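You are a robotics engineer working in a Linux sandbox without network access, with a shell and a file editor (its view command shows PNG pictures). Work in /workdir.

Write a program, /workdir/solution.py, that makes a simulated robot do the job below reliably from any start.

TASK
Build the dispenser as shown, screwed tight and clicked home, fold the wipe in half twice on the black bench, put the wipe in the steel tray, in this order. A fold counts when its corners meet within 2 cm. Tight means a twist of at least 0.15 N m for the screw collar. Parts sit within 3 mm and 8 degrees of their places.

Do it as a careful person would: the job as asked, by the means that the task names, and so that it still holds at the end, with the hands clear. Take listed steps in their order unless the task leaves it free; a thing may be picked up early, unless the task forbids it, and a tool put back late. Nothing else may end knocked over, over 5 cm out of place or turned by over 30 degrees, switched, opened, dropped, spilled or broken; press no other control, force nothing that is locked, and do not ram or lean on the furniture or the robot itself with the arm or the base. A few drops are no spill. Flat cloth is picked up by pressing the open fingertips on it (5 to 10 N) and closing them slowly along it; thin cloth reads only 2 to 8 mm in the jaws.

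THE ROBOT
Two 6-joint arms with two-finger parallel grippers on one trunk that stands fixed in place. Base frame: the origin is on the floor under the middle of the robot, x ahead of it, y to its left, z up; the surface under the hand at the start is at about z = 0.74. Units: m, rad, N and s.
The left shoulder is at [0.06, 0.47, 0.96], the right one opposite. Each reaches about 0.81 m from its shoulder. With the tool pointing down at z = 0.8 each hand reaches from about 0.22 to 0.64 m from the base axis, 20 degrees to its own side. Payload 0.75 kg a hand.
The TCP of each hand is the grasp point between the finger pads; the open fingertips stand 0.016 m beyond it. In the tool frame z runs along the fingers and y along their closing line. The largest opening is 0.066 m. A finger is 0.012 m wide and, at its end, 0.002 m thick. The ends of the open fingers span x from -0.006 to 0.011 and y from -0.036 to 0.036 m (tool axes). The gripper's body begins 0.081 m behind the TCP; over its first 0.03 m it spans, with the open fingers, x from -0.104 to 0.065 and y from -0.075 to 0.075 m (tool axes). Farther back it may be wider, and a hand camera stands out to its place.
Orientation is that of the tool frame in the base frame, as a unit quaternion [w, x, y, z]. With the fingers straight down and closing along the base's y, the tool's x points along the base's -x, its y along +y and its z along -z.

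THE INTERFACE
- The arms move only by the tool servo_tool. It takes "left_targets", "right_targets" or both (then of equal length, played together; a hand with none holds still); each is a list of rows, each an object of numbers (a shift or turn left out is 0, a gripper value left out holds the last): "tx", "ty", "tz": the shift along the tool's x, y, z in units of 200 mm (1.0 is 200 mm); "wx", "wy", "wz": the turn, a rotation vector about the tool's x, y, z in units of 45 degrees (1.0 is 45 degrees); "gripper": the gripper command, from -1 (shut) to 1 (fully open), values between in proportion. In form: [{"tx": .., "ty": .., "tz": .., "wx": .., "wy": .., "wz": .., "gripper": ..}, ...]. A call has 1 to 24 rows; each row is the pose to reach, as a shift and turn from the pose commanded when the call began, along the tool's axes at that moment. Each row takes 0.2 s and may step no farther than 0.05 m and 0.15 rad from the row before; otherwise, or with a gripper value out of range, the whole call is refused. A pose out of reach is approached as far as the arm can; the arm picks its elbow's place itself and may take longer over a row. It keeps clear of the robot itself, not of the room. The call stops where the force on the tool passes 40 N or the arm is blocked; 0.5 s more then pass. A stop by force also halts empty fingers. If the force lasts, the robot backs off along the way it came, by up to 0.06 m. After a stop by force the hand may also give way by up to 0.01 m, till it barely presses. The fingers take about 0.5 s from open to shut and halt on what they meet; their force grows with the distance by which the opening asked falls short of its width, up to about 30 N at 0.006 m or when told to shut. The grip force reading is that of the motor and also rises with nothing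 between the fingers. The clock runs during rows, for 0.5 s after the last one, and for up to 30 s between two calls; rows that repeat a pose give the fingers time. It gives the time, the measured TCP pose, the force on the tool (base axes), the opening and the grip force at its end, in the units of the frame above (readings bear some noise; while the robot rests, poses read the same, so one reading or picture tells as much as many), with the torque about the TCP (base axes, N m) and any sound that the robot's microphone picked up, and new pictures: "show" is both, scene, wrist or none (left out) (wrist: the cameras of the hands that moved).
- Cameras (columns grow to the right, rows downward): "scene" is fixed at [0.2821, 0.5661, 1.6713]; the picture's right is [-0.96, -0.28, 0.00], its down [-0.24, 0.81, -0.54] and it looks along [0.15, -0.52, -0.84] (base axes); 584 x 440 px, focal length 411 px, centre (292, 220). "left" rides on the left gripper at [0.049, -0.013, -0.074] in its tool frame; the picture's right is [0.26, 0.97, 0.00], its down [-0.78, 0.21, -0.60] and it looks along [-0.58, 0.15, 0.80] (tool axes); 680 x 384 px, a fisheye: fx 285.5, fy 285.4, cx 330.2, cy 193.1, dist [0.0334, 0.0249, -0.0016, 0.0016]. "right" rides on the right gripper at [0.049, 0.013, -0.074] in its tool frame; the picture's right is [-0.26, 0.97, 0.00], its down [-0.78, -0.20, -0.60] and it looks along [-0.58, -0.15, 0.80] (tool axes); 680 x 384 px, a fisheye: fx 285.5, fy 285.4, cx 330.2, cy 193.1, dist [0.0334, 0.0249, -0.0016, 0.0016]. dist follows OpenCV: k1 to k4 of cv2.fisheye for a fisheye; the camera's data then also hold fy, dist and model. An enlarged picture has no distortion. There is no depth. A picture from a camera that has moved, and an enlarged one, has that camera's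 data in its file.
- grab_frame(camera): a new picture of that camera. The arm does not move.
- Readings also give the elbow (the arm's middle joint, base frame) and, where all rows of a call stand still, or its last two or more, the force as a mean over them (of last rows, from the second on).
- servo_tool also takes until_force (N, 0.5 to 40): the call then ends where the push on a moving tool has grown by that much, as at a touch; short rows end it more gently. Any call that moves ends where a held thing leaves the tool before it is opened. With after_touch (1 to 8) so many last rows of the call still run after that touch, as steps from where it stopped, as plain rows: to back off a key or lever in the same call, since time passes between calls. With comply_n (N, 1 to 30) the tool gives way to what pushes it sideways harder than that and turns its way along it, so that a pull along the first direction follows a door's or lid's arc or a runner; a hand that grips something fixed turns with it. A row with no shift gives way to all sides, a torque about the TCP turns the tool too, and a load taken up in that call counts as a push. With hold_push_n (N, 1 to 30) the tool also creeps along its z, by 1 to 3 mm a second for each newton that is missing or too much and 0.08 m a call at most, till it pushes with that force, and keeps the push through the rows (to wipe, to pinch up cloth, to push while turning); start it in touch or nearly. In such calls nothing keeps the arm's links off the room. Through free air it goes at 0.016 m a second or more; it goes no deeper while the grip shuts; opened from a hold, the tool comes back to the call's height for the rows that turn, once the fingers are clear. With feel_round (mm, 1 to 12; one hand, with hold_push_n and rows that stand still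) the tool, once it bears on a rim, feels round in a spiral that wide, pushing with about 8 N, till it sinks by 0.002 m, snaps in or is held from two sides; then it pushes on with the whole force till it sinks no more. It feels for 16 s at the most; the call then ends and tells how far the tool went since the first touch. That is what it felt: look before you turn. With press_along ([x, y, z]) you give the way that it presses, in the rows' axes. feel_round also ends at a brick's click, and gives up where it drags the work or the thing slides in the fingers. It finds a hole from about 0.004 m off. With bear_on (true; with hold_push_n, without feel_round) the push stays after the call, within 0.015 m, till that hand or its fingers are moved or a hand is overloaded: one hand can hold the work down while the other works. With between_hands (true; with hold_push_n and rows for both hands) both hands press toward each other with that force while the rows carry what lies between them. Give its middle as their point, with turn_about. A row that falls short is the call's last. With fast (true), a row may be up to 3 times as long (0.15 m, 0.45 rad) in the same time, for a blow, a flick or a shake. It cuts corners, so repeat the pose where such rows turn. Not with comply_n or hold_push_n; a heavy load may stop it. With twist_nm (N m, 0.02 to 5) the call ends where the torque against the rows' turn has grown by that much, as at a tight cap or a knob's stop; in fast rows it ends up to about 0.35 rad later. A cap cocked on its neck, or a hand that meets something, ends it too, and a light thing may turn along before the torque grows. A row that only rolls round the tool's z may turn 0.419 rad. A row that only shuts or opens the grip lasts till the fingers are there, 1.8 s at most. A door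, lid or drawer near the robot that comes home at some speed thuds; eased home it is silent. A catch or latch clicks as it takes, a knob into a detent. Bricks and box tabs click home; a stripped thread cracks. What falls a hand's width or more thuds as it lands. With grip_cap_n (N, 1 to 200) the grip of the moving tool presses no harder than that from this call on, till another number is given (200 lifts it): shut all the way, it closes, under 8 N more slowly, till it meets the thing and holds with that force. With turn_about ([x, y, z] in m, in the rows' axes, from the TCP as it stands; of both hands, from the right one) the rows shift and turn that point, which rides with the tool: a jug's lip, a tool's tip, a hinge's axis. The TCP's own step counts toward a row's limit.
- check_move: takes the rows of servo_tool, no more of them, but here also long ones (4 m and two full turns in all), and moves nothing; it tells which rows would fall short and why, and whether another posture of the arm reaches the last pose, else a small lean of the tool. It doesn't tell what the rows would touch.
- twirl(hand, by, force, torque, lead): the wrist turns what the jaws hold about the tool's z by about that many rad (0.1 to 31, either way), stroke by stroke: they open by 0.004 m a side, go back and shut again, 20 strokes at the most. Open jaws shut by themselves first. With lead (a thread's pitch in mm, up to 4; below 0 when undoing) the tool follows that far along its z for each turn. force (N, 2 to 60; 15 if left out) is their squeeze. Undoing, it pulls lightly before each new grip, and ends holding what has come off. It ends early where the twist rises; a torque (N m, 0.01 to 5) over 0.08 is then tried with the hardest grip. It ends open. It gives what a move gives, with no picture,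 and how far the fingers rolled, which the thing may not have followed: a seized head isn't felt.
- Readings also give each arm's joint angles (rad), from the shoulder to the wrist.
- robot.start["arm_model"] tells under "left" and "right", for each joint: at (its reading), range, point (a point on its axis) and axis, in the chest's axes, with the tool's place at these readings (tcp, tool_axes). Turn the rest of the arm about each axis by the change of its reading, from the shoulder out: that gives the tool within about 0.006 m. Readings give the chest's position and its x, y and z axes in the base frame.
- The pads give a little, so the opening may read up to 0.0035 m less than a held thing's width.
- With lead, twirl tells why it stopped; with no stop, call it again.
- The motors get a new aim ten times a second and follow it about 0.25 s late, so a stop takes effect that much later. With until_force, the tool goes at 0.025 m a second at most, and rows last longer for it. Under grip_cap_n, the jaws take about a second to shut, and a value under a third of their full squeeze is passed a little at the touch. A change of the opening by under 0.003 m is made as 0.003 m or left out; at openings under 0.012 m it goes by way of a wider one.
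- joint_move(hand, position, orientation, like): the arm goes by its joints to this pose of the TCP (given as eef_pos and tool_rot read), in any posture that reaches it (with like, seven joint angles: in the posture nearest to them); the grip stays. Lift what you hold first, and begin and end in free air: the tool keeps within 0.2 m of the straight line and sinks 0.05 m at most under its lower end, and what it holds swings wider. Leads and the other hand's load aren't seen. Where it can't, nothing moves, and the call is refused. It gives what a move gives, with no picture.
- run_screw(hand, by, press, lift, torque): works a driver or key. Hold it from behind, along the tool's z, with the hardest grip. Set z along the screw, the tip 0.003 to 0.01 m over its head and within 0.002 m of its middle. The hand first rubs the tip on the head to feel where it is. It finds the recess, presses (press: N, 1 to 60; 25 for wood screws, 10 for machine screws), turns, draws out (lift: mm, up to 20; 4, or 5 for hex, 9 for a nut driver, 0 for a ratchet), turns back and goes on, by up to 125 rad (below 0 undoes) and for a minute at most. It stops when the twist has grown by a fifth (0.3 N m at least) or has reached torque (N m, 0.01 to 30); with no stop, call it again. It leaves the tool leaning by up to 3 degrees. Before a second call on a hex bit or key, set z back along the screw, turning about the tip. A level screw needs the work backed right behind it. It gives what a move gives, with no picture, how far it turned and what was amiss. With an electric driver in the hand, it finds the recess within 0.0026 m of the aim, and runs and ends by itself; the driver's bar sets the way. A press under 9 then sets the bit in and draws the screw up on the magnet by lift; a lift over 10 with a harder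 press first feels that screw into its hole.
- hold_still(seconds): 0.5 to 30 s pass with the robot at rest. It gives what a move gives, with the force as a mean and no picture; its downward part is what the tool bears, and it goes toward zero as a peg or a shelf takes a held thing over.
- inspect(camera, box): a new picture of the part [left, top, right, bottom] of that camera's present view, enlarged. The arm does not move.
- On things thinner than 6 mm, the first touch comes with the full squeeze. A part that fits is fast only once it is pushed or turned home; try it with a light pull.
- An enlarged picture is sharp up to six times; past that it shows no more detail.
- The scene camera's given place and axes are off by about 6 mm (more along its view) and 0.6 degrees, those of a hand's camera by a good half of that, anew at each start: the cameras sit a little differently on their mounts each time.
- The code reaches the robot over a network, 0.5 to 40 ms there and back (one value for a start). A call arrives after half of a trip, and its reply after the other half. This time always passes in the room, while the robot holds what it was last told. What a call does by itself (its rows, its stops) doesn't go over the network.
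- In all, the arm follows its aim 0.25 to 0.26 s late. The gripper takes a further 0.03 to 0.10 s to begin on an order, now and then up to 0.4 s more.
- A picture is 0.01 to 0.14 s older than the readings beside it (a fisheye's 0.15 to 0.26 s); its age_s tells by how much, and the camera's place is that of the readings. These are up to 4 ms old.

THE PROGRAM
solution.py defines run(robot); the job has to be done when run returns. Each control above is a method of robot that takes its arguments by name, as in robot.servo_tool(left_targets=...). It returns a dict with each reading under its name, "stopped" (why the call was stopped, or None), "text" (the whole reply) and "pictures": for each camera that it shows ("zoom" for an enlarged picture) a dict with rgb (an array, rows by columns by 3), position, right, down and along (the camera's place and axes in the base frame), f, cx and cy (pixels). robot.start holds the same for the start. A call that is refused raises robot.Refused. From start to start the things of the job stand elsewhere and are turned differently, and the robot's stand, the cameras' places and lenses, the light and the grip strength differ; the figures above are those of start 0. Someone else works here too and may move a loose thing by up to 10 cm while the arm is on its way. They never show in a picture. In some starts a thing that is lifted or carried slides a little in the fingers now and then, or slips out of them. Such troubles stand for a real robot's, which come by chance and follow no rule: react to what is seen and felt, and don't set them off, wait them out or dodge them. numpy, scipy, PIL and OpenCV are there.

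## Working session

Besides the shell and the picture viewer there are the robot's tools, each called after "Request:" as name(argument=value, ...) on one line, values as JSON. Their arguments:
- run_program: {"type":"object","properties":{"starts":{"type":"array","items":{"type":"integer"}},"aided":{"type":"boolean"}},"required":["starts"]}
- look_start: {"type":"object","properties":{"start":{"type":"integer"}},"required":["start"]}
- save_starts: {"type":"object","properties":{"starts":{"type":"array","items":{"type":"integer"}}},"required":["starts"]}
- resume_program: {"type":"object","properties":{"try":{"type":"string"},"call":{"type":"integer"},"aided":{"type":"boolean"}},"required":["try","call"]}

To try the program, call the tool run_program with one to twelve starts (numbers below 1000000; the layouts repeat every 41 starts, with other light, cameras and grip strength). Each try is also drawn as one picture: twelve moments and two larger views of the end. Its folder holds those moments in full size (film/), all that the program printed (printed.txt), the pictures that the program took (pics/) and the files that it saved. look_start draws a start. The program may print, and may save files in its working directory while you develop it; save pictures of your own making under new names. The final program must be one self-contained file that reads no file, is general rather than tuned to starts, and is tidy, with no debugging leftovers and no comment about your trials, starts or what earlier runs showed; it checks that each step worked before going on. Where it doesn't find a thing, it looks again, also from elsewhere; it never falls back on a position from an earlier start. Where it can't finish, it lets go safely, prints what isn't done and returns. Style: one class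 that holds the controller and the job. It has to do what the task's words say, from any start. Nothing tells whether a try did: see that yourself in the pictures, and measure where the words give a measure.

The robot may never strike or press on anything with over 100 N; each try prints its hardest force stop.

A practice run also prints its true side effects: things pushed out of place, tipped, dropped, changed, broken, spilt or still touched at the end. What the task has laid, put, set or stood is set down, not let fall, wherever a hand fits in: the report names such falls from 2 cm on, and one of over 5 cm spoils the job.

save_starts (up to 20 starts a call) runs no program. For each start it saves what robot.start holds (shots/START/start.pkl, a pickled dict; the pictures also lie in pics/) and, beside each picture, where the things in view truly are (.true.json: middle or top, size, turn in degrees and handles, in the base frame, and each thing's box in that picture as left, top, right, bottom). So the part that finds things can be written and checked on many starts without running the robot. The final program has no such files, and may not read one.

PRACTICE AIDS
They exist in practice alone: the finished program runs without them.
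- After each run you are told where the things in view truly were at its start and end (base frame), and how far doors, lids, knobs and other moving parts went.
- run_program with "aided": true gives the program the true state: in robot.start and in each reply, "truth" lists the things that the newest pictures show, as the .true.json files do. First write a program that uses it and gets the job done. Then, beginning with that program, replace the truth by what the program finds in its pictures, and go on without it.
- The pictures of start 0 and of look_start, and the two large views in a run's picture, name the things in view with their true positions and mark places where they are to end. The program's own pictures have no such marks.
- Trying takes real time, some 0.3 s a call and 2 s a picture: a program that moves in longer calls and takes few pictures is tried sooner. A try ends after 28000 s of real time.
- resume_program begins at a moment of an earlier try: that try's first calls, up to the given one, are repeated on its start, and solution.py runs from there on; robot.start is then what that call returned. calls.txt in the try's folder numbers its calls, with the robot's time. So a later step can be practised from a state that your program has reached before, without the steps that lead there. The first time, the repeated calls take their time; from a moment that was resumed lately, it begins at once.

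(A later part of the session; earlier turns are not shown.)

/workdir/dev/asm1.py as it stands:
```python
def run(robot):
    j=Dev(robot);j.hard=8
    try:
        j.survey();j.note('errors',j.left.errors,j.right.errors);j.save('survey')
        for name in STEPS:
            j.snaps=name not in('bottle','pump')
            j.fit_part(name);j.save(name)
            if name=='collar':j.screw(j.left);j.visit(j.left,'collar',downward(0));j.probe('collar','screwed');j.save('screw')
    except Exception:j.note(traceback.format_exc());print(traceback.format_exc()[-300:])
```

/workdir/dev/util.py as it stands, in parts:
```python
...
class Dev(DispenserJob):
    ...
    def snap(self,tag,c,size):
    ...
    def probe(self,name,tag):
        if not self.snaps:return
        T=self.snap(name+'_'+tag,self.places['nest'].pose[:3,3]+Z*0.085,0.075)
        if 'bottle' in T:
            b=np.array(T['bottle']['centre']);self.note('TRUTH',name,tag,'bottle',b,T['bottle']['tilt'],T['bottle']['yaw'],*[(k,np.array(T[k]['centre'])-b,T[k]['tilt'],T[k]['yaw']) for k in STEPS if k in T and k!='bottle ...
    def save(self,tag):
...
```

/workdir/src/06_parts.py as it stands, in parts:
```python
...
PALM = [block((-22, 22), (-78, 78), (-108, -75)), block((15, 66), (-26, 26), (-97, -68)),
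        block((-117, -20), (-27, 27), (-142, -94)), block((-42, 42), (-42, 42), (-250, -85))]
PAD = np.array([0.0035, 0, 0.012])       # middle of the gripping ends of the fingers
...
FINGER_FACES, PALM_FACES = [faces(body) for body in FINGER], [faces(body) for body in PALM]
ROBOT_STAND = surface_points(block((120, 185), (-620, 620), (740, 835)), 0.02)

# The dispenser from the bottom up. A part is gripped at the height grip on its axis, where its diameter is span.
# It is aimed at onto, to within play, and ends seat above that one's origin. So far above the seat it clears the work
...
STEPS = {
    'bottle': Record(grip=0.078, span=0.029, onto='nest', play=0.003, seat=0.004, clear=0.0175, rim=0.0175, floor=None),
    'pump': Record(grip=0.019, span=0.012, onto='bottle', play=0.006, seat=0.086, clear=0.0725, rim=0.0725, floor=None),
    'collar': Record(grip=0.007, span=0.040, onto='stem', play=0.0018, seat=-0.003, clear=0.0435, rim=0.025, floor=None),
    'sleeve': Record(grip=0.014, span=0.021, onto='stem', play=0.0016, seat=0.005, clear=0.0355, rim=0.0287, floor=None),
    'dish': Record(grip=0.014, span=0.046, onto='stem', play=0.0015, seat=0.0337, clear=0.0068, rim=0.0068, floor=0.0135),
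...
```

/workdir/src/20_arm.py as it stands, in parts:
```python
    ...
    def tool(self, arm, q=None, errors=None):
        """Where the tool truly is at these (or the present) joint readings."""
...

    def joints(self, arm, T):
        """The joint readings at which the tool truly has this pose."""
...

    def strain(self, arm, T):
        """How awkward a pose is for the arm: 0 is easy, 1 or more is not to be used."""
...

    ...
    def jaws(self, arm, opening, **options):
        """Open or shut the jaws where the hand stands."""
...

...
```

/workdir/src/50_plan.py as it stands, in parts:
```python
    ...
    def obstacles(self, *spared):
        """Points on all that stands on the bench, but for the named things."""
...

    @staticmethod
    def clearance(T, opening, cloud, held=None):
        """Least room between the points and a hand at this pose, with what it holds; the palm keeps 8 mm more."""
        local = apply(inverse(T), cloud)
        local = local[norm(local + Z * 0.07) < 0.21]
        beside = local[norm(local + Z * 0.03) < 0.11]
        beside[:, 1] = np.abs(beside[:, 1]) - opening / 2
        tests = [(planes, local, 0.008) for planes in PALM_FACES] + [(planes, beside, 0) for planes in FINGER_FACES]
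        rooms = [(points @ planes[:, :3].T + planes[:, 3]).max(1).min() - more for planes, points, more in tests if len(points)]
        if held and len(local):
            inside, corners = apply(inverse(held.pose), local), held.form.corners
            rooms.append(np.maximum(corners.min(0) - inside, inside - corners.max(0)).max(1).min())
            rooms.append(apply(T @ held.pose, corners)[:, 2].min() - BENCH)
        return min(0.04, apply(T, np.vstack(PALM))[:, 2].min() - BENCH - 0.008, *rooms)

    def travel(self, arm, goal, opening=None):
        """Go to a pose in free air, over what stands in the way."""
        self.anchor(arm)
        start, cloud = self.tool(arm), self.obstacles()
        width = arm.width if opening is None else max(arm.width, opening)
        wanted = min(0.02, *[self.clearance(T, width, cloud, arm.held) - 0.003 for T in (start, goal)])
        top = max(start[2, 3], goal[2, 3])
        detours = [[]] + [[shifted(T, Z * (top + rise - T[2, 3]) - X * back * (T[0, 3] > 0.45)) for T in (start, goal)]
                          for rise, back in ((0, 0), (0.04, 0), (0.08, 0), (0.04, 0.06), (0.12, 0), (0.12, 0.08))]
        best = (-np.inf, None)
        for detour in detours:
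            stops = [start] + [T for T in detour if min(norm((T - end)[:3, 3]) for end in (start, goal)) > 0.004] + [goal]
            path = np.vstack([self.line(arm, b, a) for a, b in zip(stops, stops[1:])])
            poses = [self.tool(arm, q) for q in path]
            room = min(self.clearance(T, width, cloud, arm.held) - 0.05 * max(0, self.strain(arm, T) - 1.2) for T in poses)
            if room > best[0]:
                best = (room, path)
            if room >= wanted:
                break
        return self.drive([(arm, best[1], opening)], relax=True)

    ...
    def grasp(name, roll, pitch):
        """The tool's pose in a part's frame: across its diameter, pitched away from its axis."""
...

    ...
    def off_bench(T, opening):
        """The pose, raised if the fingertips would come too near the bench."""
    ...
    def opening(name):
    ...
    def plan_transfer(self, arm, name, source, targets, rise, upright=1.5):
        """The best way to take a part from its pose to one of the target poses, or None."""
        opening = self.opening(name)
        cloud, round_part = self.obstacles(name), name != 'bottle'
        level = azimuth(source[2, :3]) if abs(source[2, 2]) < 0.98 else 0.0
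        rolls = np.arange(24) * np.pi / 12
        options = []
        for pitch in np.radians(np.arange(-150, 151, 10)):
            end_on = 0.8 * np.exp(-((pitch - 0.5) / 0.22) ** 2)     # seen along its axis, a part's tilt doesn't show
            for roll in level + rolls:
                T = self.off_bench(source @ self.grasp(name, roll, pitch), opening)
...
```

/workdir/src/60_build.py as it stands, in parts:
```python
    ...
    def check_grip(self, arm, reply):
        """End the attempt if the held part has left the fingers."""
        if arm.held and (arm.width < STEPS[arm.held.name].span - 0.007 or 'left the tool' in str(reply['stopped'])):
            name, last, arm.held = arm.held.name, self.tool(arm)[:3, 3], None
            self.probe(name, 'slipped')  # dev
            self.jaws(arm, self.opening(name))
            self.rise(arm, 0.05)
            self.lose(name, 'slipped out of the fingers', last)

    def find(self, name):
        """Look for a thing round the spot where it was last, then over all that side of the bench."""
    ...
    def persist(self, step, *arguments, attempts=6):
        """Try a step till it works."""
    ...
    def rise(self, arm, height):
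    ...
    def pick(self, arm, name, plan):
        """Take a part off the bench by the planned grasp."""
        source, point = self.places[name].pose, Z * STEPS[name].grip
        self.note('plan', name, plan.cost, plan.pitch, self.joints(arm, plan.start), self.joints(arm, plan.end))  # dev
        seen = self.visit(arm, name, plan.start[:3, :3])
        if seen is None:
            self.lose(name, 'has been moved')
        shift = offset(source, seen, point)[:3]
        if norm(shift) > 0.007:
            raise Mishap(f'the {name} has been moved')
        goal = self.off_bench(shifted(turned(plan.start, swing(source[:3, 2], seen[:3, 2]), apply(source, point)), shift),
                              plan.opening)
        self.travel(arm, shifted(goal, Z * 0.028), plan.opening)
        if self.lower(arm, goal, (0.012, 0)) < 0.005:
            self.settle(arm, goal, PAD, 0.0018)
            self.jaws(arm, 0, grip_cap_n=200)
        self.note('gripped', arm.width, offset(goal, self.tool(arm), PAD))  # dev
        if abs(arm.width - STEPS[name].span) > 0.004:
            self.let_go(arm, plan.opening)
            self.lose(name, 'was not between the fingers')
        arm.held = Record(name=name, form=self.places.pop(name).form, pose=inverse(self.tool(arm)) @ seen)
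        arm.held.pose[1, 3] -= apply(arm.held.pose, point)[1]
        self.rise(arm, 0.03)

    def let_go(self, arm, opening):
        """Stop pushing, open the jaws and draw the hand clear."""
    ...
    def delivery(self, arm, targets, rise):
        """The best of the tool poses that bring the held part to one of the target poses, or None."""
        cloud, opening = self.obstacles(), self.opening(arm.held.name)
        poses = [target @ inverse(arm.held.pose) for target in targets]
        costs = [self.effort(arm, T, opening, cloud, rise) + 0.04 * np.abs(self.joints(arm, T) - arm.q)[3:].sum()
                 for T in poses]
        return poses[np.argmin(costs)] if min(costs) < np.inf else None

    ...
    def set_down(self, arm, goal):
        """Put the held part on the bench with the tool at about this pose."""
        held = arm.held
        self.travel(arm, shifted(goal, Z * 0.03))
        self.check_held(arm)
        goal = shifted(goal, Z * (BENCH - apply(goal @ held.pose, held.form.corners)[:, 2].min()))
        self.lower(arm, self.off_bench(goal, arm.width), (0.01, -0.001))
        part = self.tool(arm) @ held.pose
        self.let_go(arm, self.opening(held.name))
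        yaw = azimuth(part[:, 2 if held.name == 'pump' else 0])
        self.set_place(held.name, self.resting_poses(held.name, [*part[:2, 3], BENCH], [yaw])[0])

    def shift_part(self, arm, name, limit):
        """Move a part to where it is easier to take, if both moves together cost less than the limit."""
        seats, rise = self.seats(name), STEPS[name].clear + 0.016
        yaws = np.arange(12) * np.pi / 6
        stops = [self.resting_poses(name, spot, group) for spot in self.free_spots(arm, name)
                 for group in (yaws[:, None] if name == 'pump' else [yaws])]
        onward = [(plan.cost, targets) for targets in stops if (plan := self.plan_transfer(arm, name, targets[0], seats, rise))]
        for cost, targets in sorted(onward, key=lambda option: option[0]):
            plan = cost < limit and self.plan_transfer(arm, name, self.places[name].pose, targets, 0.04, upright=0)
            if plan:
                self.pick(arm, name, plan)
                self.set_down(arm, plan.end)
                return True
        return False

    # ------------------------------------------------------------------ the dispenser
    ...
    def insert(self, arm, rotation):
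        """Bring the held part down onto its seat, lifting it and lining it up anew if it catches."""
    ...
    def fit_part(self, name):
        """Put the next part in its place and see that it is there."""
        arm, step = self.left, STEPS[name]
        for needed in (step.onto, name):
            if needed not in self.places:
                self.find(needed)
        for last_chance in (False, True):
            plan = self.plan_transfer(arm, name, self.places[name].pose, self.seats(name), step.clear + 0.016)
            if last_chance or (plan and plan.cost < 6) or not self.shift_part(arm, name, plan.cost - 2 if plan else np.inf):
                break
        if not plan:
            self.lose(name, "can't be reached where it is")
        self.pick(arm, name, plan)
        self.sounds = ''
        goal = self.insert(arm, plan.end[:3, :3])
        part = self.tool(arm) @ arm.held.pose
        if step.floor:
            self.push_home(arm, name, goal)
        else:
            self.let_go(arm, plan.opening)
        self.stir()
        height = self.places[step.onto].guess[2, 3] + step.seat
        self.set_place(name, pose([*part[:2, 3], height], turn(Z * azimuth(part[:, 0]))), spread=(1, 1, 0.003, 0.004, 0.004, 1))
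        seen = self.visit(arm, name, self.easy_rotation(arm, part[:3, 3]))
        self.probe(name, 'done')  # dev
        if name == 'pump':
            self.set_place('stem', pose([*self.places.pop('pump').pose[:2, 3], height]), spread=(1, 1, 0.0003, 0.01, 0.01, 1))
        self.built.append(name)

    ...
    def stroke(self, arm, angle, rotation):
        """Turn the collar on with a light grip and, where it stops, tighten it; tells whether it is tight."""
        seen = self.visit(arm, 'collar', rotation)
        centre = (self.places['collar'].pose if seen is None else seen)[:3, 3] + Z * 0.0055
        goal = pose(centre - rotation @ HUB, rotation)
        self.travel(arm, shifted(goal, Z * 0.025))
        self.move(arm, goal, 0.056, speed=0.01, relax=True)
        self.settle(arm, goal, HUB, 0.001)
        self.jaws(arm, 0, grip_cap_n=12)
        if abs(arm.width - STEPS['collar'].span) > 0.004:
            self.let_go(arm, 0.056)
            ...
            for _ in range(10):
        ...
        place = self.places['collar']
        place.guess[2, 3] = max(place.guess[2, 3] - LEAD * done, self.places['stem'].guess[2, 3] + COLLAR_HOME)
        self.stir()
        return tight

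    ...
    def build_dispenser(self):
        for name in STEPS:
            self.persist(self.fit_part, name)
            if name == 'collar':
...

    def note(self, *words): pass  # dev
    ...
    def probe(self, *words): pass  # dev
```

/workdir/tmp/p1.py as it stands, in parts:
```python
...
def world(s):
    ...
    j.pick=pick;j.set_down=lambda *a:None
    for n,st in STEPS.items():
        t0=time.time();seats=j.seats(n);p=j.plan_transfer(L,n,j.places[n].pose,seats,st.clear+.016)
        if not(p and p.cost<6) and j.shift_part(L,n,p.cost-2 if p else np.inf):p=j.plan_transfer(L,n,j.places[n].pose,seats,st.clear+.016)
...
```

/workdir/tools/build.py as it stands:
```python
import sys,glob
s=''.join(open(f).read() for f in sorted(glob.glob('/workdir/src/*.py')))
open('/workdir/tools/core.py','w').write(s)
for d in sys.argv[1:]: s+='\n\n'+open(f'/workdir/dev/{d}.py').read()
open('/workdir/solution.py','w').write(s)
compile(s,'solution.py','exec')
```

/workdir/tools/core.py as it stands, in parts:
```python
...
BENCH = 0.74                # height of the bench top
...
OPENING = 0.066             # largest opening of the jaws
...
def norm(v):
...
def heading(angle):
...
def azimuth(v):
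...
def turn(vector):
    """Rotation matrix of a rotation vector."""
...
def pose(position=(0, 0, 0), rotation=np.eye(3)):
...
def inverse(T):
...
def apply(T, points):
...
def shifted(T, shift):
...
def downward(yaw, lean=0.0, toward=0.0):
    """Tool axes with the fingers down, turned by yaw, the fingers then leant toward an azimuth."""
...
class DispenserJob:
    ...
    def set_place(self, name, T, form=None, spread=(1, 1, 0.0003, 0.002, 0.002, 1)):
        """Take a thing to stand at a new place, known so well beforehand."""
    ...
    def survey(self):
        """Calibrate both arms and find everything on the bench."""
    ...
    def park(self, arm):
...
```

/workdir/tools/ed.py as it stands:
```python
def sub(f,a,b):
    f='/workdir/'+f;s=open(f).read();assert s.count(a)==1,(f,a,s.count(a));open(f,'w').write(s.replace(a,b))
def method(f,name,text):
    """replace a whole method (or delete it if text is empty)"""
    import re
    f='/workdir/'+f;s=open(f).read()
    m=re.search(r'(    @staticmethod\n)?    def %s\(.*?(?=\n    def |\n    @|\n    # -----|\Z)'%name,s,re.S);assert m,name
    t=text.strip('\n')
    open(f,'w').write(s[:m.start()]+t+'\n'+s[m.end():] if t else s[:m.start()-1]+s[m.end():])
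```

```bash
cd /workdir && python - <<'EOF'
import sys,re;sys.path.insert(0,'tools')
from ed import *
Q='src/50_plan.py';B='src/60_build.py'
method(Q,'clearance','''
    def clearance(self, arm, T, opening, cloud, held=None):
        """Least room between the points and the arm at this pose, with what it holds; the palm keeps 8 mm more."""
        local = apply(inverse(T), cloud)
        local = local[norm(local + Z * 0.07) < 0.21]
        beside = local[norm(local + Z * 0.03) < 0.11]
        beside[:, 1] = np.abs(beside[:, 1]) - opening / 2
        tests = [(planes, local, 0.008) for planes in PALM_FACES] + [(planes, beside, 0) for planes in FINGER_FACES]
        rooms = [(points @ planes[:, :3].T + planes[:, 3]).max(1).min() - more for planes, points, more in tests if len(points)]
        if held and len(local):
            inside, corners = apply(inverse(held.pose), local), held.form.corners
            rooms.append(np.maximum(corners.min(0) - inside, inside - corners.max(0)).max(1).min())
            rooms.append(apply(T @ held.pose, corners)[:, 2].min() - BENCH)
        q = self.joints(arm, T)
        forearm = -heading(q[0]) * np.sin(q[1] + q[2]) - Z * np.cos(q[1] + q[2])
        high = cloud[cloud[:, 2] > BENCH + 0.06] - apply(T, -Z * arm.lengths[2])
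        rooms.append(norm(high - np.outer(np.clip(high @ forearm, 0, arm.lengths[1]), forearm)).min() - 0.045)
        return min(0.04, apply(T, np.vstack(PALM))[:, 2].min() - BENCH - 0.006, *rooms)
''')
for f in (Q,B):
    s=open(f).read();s=s.replace('self.clearance(','self.clearance(arm, ');open(f,'w').write(s)
method(B,'seats','''
    def level(self, name):
        """Height of a part's origin when it has been put in its place."""
        if name == 'nest':
            return BENCH
        step = STEPS['pump' if name == 'stem' else name]
        return self.level(step.onto) + step.seat

    def seats(self, name):
        """The poses in which a part may end."""
        nest = self.places['nest'].pose
        turns = azimuth(nest[:, 0]) + np.linspace(0, 2 * np.pi, 4 if name == 'bottle' else 24, endpoint=False)
        return [pose([*nest[:2, 3], self.level(name)], turn(Z * angle)) for angle in turns]

    def plan_fitting(self, arm, name, source=None):
        source = self.places[name].pose if source is None else source
        return self.plan_transfer(arm, name, source, self.seats(name), STEPS[name].clear + 0.016)

    def awkward_parts(self, arm):
        """The parts that will be hard or impossible to get at when their turn has come, each with its cost."""
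        present, costs = dict(self.places), {}
        for name in STEPS:
            plan = self.plan_fitting(arm, name)
            costs[name] = plan.cost if plan else np.inf
            self.set_place(name, self.seats(name)[0])
        self.places = present
        return {name: cost for name, cost in costs.items() if cost > AWKWARD}

    def lay_out(self):
        """Make sure of all the parts, and fetch forward those that the dispenser would stand in the way of."""
        for name in ('nest', *STEPS):
            if name not in self.places:
                self.find(name)
        for _ in STEPS:
            if not any(self.shift_part(self.left, name, cost - 2) for name, cost in self.awkward_parts(self.left).items()):
                break
''')
sub(B,"""        seats, rise = self.seats(name), STEPS[name].clear + 0.016
""","")
sub(B,"self.plan_transfer(arm, name, targets[0], seats, rise)","self.plan_fitting(arm, name, targets[0])")
sub(B,"self.plan_transfer(arm, name, self.places[name].pose, self.seats(name), step.clear + 0.016)","self.plan_fitting(arm, name)")
sub(B,"plan.cost < 6)","plan.cost < AWKWARD)")
sub(B,"height = self.places[step.onto].guess[2, 3] + step.seat","height = self.level(name)")
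s=open(B).read();s=s.replace("self.places['stem'].guess[2, 3]","self.level('pump')");open(B,'w').write(s)
sub(B,"""        for name in STEPS:
            self.persist(self.fit_part""","""        self.persist(self.lay_out)
        for name in STEPS:
            self.persist(self.fit_part""")
sub('src/06_parts.py',"LEAD = ","AWKWARD = 5.0                   # a part whose grasp costs more than this is first moved to a better spot\nLEAD = ")
s=open('tmp/p1.py').read()
s=s.replace("    for n,st in STEPS.items():","    t0=time.time();j.lay_out();o.append('%.0fs'%(time.time()-t0))\n    for n,st in STEPS.items():").replace('<6','<5')
open('tmp/p1.py','w').write(s)
EOF
python tools/build.py; export OMP_NUM_THREADS=1 OPENBLAS_NUM_THREADS=1; python tmp/p1.py 2 6 13 14 16 19;cat > tmp/p2.py <<'EOF'
import sys;sys.path.insert(0,'tmp')
from p1 import *
for s,n in((16,'cover'),(13,'pump'),(14,'pump')):
    j=world(s);L=j.left;src=j.places[n].pose;op=j.opening(n);R=[]
    print(s,n,src[:3,3],norm((src[:3,3]-L.shoulder)[:2]),j.places['leaflet'].pose[:2,3])
    for pitch in np.radians(np.arange(-150,151,5)):
        for roll in np.arange(24)*np.pi/12:
            T=j.off_bench(src@j.grasp(n,roll,pitch),op)
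            if T[2,2]<-0.5 and j.strain(L,T)<1.1:
                rooms={k:j.clearance(L,T,op,np.vstack([ROBOT_STAND,apply(p.pose,p.form.skin)])) for k,p in j.places.items() if k!=n and p.form.bodies};k=min(rooms,key=rooms.get)
                R.append((-rooms[k],'p%.0f r%.0f strain %.2f up %.2f room %.1f %s %s'%(np.degrees(pitch),np.degrees(roll),j.strain(L,T),j.strain(L,shifted(T,Z*.07)),rooms[k]*1000,k,j.joints(L,T))))
    for r in sorted(R)[:5]:print('   ',r[1])
EOF
python tmp/p2.py
```

```text
2 4s | bott 0.3 p0 1s | pump 3.5 p-70 0s | coll 4.0 p-40 0s | stroke 5.4 0 | slee 1.7 p0 2s | dish 0.7 p-10 1s | cove 3.5 p-40 0s
6 4s | bott 0.6 p-20 1s | pump 2.7 p50 1s | coll 0.9 p-20 1s | stroke 2.3 11 | slee 4.4 p-40 1s | dish 0.9 p-20 1s | cove 4.0 p-50 1s
13 13s | bott 0.6 p-20 1s | pump None 11s | coll 1.0 p-20 0s | stroke 2.6 29 | slee 2.3 p-20 1s | dish 0.9 p-20 1s | cove 1.2 p-20 1s
14 SHIFT 1.8 p80 to [0.43 0.3 ] | 18s | bott 0.3 p0 1s | pump 2.3 p-50 0s | coll 2.2 p-20 1s | stroke 5.4 0 | slee 1.3 p0 1s | dish 1.0 p-20 1s | cove 0.9 p-10 1s
16 SHIFT 6.3 p-50 to [0.49 0.49] | 9s | bott 1.1 p-30 0s | pump 2.2 p50 0s | coll 0.7 p0 1s | stroke 5.4 0 | slee 2.6 p-10 1s | dish 0.5 p0 1s | cove 0.7 p0 1s
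19 4s | bott 0.3 p0 1s | pump 2.2 p-50 0s | coll 0.7 p0 1s | stroke 5.4 0 | slee 4.1 p-30 1s | dish 1.7 p-20 1s | cove 2.8 p-20 0s
16 cover [0.68 0.1  0.74] 0.7210852613832321 [0.84 0.2 ]
    p-50 r345 strain 1.09 up 0.64 room 7.3 leaflet [-0.61  1.18  0.85  0.78  0.38 -0.9 ]
    p-45 r330 strain 1.08 up 0.66 room 2.4 sleeve [-0.54  1.18  0.81 -0.01  0.39  0.07]
    p-50 r330 strain 0.99 up 0.73 room 2.2 sleeve [-0.54  1.15  0.92 -0.02  0.22  0.09]
    p-55 r345 strain 1.04 up 0.66 room -1.5 leaflet [-0.62  1.17  0.94  1.21  0.31 -1.33]
    p-50 r315 strain 1.09 up 0.65 room -6.7 sleeve [-0.47  1.18  0.85 -0.78  0.39  1.03]
13 pump [0.67 0.08 0.75] 0.7187221770261952 [0.86 0.07]
    p-135 r0 strain 1.08 up 0.92 room -13.9 nest [-0.55  1.17  0.88 -0.58  0.14  0.69]
    p-135 r15 strain 1.10 up 0.96 room -17.2 nest [-0.62  1.17  0.9   0.97  0.13 -0.7 ]
14 pump [0.58 0.09 0.75] 0.6373816283847817 [0.83 0.01]
    p-90 r15 strain 0.95 up 1.06 room 37.1 collar [-0.59  1.13  0.68 -0.28  1.09  1.8 ]
    p-85 r15 strain 0.87 up 0.95 room 36.1 nest [-0.62  1.11  0.73 -0.18  1.05  1.73]
    p85 r195 strain 0.90 up 0.98 room 34.6 collar [-0.61  1.12  0.71 -0.18  1.06 -1.4 ]
    p-80 r15 strain 0.83 up 0.87 room 34.5 nest [-0.65  1.09  0.75 -0.07  1.02  1.65]
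    p80 r195 strain 0.84 up 0.90 room 34.5 nest [-0.64  1.1   0.74 -0.07  1.02 -1.48]
```

```bash
cd /workdir && python - <<'EOF'
import sys,re;sys.path.insert(0,'tools')
from ed import *
Q='src/50_plan.py';B='src/60_build.py';P='src/06_parts.py'
s=open(P).read();a=s.index('# The dispenser from the bottom up');b=s.index('AWKWARD')
s=s[:a]+'''# Where a part may be gripped: height on its axis and width there. It is fitted with the first of these grips.
GRIPS = {'bottle': [(0.078, 0.029)], 'pump': [(0.019, 0.012), (-0.014, 0.0145), (-0.040, 0.005)],
         'collar': [(0.007, 0.040)], 'sleeve': [(0.014, 0.021)], 'dish': [(0.014, 0.046)], 'cover': [(0.007, 0.053)]}

# The dispenser from the bottom up. A part is aimed at onto, to within play, and ends seat above that one's origin. So
# far above the seat it clears the work (clear) and may catch on an edge (rim). A push fit is pressed at its floor.
STEPS = {
    'bottle': Record(onto='nest', play=0.003, seat=0.004, clear=0.0175, rim=0.0175, floor=None),
    'pump': Record(onto='bottle', play=0.006, seat=0.086, clear=0.0725, rim=0.0725, floor=None),
    'collar': Record(onto='stem', play=0.0018, seat=-0.003, clear=0.0435, rim=0.025, floor=None),
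    'sleeve': Record(onto='stem', play=0.0016, seat=0.005, clear=0.0355, rim=0.0287, floor=None),
    'dish': Record(onto='stem', play=0.0015, seat=0.0337, clear=0.0068, rim=0.0068, floor=0.0135),
    'cover': Record(onto='dish', play=0.002, seat=0.0137, clear=0.0063, rim=0.0063, floor=0.0147),
}
'''+s[b:];open(P,'w').write(s)
method(Q,'grasp','''
    @staticmethod
    def grasp(height, roll, pitch):
        """The tool's pose in a part's frame: across its diameter at a height, pitched away from its axis."""
        R = turn(Z * roll) @ turn(Y * pitch) @ downward(0)
        return pose(Z * height - R @ PAD, R)
''')
method(Q,'opening','')
method(Q,'plan_transfer','''
    def plan_transfer(self, arm, name, grip, source, targets, rise, upright):
        """The best way to take a part from its pose to one of the target poses, or None.

        upright tells how much it matters that the tool stays near the part's axis.
        """
        height, span = grip
        opening, cloud = min(OPENING, span + 0.015), self.obstacles(name)
        level = azimuth(source[2, :3]) if abs(source[2, 2]) < 0.98 else azimuth(source[:3, :3].T @ (source[:3, 3] - arm.shoulder))
        options = []
        for pitch in np.radians(np.arange(-150, 151, 10)):
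            end_on = 0.8 * np.exp(-((pitch - 0.5) / 0.22) ** 2)     # seen along its axis, a part's tilt doesn't show
            for roll in level + np.arange(24) * np.pi / 12:
                T = self.off_bench(source @ self.grasp(height, roll, pitch), opening)
                if T[2, 2] < -0.6 and self.strain(arm, T) < 1:
                    twist = abs(self.joints(arm, T)[5] - arm.q[5])
                    cost = upright * pitch ** 2 + end_on + np.arccos(-T[2, 2]) ** 2 + 3 * T[2, 1] ** 2 + 0.04 * twist
                    options.append((cost, roll, pitch, T))
        best, ends = Record(cost=np.inf), {}
        for cost, roll, pitch, T in sorted(options, key=lambda option: option[0]):
            if cost < best.cost:
                cost += self.effort(arm, T, opening, cloud, 0.05)
            if cost >= best.cost:
                continue
            key = (roll if name == 'bottle' else 0.0, pitch)
            if key not in ends:
                poses = [target @ self.grasp(height, *key) for target in targets]
                ends[key] = [(self.effort(arm, end, opening, cloud, rise), end) for end in poses if end[2, 2] < -0.3]
            for effort, end in ends[key]:
                total = cost + effort + 0.04 * np.abs(self.joints(arm, end) - self.joints(arm, T))[3:].sum()
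                if total < best.cost:
                    best = Record(cost=total, start=T, end=end, pitch=pitch, point=Z * height, span=span, opening=opening)
        return best if best.cost < np.inf else None
''')
sub(B,"STEPS[arm.held.name].span - 0.007 or","arm.held.span - 0.004 or")
sub(B,"""            name, last, arm.held = arm.held.name, self.tool(arm)[:3, 3], None
            self.probe(name, 'slipped')  # dev
            self.jaws(arm, self.opening(name))
            self.rise(arm, 0.05)
""","""            name, last = arm.held.name, self.tool(arm)[:3, 3]
            self.probe(name, 'slipped')  # dev
            self.let_go(arm, arm.held.opening)
""")
sub(B,"source, point = self.places[name].pose, Z * STEPS[name].grip","source, point = self.places[name].pose, plan.point")
sub(B,"abs(arm.width - STEPS[name].span) > 0.004","abs(arm.width - plan.span) > 0.0035")
sub(B,"pose=inverse(self.tool(arm)) @ seen)","pose=inverse(self.tool(arm)) @ seen,\n                          span=plan.span, opening=plan.opening)")
sub(B,"self.opening(arm.held.name)","arm.held.opening")
sub(B,"self.opening(held.name)","held.opening")
sub(B,"self.opening(name)","held.opening")
sub(B,"STEPS['collar'].span","GRIPS['collar'][0][1]")
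sub(B,"""        for cost, targets in sorted(onward, key=lambda option: option[0]):
            plan = cost < limit and self.plan_transfer(arm, name, self.places[name].pose, targets, 0.04, upright=0)
            if plan:
                self.pick(arm, name, plan)
                self.set_down(arm, plan.end)
                return True
        return False
""","""        limit = min([limit] + [cost + 0.6 for cost, _ in onward])
        targets = [target for cost, group in onward if cost < limit for target in group]
        plans = [self.plan_transfer(arm, name, grip, self.places[name].pose, targets, 0.04, 0) for grip in GRIPS[name]]
        plan = min(filter(None, plans), key=lambda plan: plan.cost + 20 * norm(plan.point), default=None)
        if plan:
            self.pick(arm, name, plan)
            self.set_down(arm, plan.end)
        return plan is not None
""")
sub(B,"if both moves together cost less than the limit","if the grasp then costs less than the limit; tells whether it has")
sub(B,"self.plan_transfer(arm, name, source, self.seats(name), STEPS[name].clear + 0.016)","self.plan_transfer(arm, name, GRIPS[name][0], source, self.seats(name), STEPS[name].clear + 0.016, 1.5)")
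s=open('tmp/p1.py').read().replace("j.plan_transfer(L,n,j.places[n].pose,seats,st.clear+.016)","j.plan_fitting(L,n)");open('tmp/p1.py','w').write(s)
open('dev/asm1.py','w').write('''def run(robot):
    j=Dev(robot)
    try:
        j.survey();j.note('errors',j.left.errors,j.right.errors);j.save('survey')
        j.build_dispenser();j.park(j.left)
    except Exception:j.note(traceback.format_exc());print(traceback.format_exc()[-200:])
''')
sub('dev/util.py',"        if not self.snaps:return\n","""        if tag=='slipped':
            T=self.snap(name+'_'+tag,self.tool(self.left)[:3,3],0.15);self.note('TRUTH slipped',self.tool(self.left)[:3,3],T.get(name));return
        if name in('bottle','pump') and tag!='done':return
""")
sub('dev/util.py',"np.array(T[k]['centre'])-b,T[k]['tilt'],T[k]['yaw']) for k in STEPS if k in T","np.array(T[k]['centre'])-b,T[k]['tilt'],T[k]['yaw']) for k in STEPS if k in T and k in('pump',name)")
EOF
python tools/build.py util asm1; export OMP_NUM_THREADS=1 OPENBLAS_NUM_THREADS=1; python tmp/p1.py 1 5 8 13 14 16
```

```text
1 SHIFT 0.9 p-90 to [0.4  0.24] | 22s | bott 0.3 p0 1s | pump 2.8 p50 0s | coll 1.5 p-20 1s | stroke 5.4 0 | slee 1.4 p0 2s | dish 0.4 p0 1s | cove 0.9 p0 1s
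5 SHIFT 0.5 p70 to [0.42 0.41] | 23s | bott 0.3 p0 1s | pump 2.6 p-50 0s | coll 1.0 p0 1s | stroke 5.4 0 | slee 1.4 p0 2s | dish 0.7 p-10 1s | cove 0.8 p0 1s
8 SHIFT 0.9 p-110 to [0.52 0.27] | 20s | bott 0.3 p0 1s | pump 2.6 p60 1s | coll 0.8 p0 1s | stroke 5.4 0 | slee 2.6 p-30 1s | dish 0.9 p-10 1s | cove 0.9 p0 1s
13 SHIFT 2.6 p-110 to [0.51 0.4 ] | 17s | bott 0.6 p-20 1s | pump 2.3 p50 0s | coll 1.0 p-20 0s | stroke 2.6 29 | slee 2.3 p-20 1s | dish 0.9 p-20 1s | cove 1.2 p-20 1s
14 SHIFT 1.7 p80 to [0.42 0.27] | 20s | bott 0.3 p0 1s | pump 3.0 p50 1s | coll 2.1 p-20 1s | stroke 5.4 0 | slee 1.3 p0 1s | dish 1.0 p-20 1s | cove 0.9 p-10 1s
16 SHIFT 5.6 p-50 to [0.47 0.41] | 10s | bott 1.1 p-30 0s | pump 2.3 p50 0s | coll 0.8 p0 1s | stroke 5.4 0 | slee 2.6 p-10 1s | dish 0.5 p0 1s | cove 0.8 p0 1s
```

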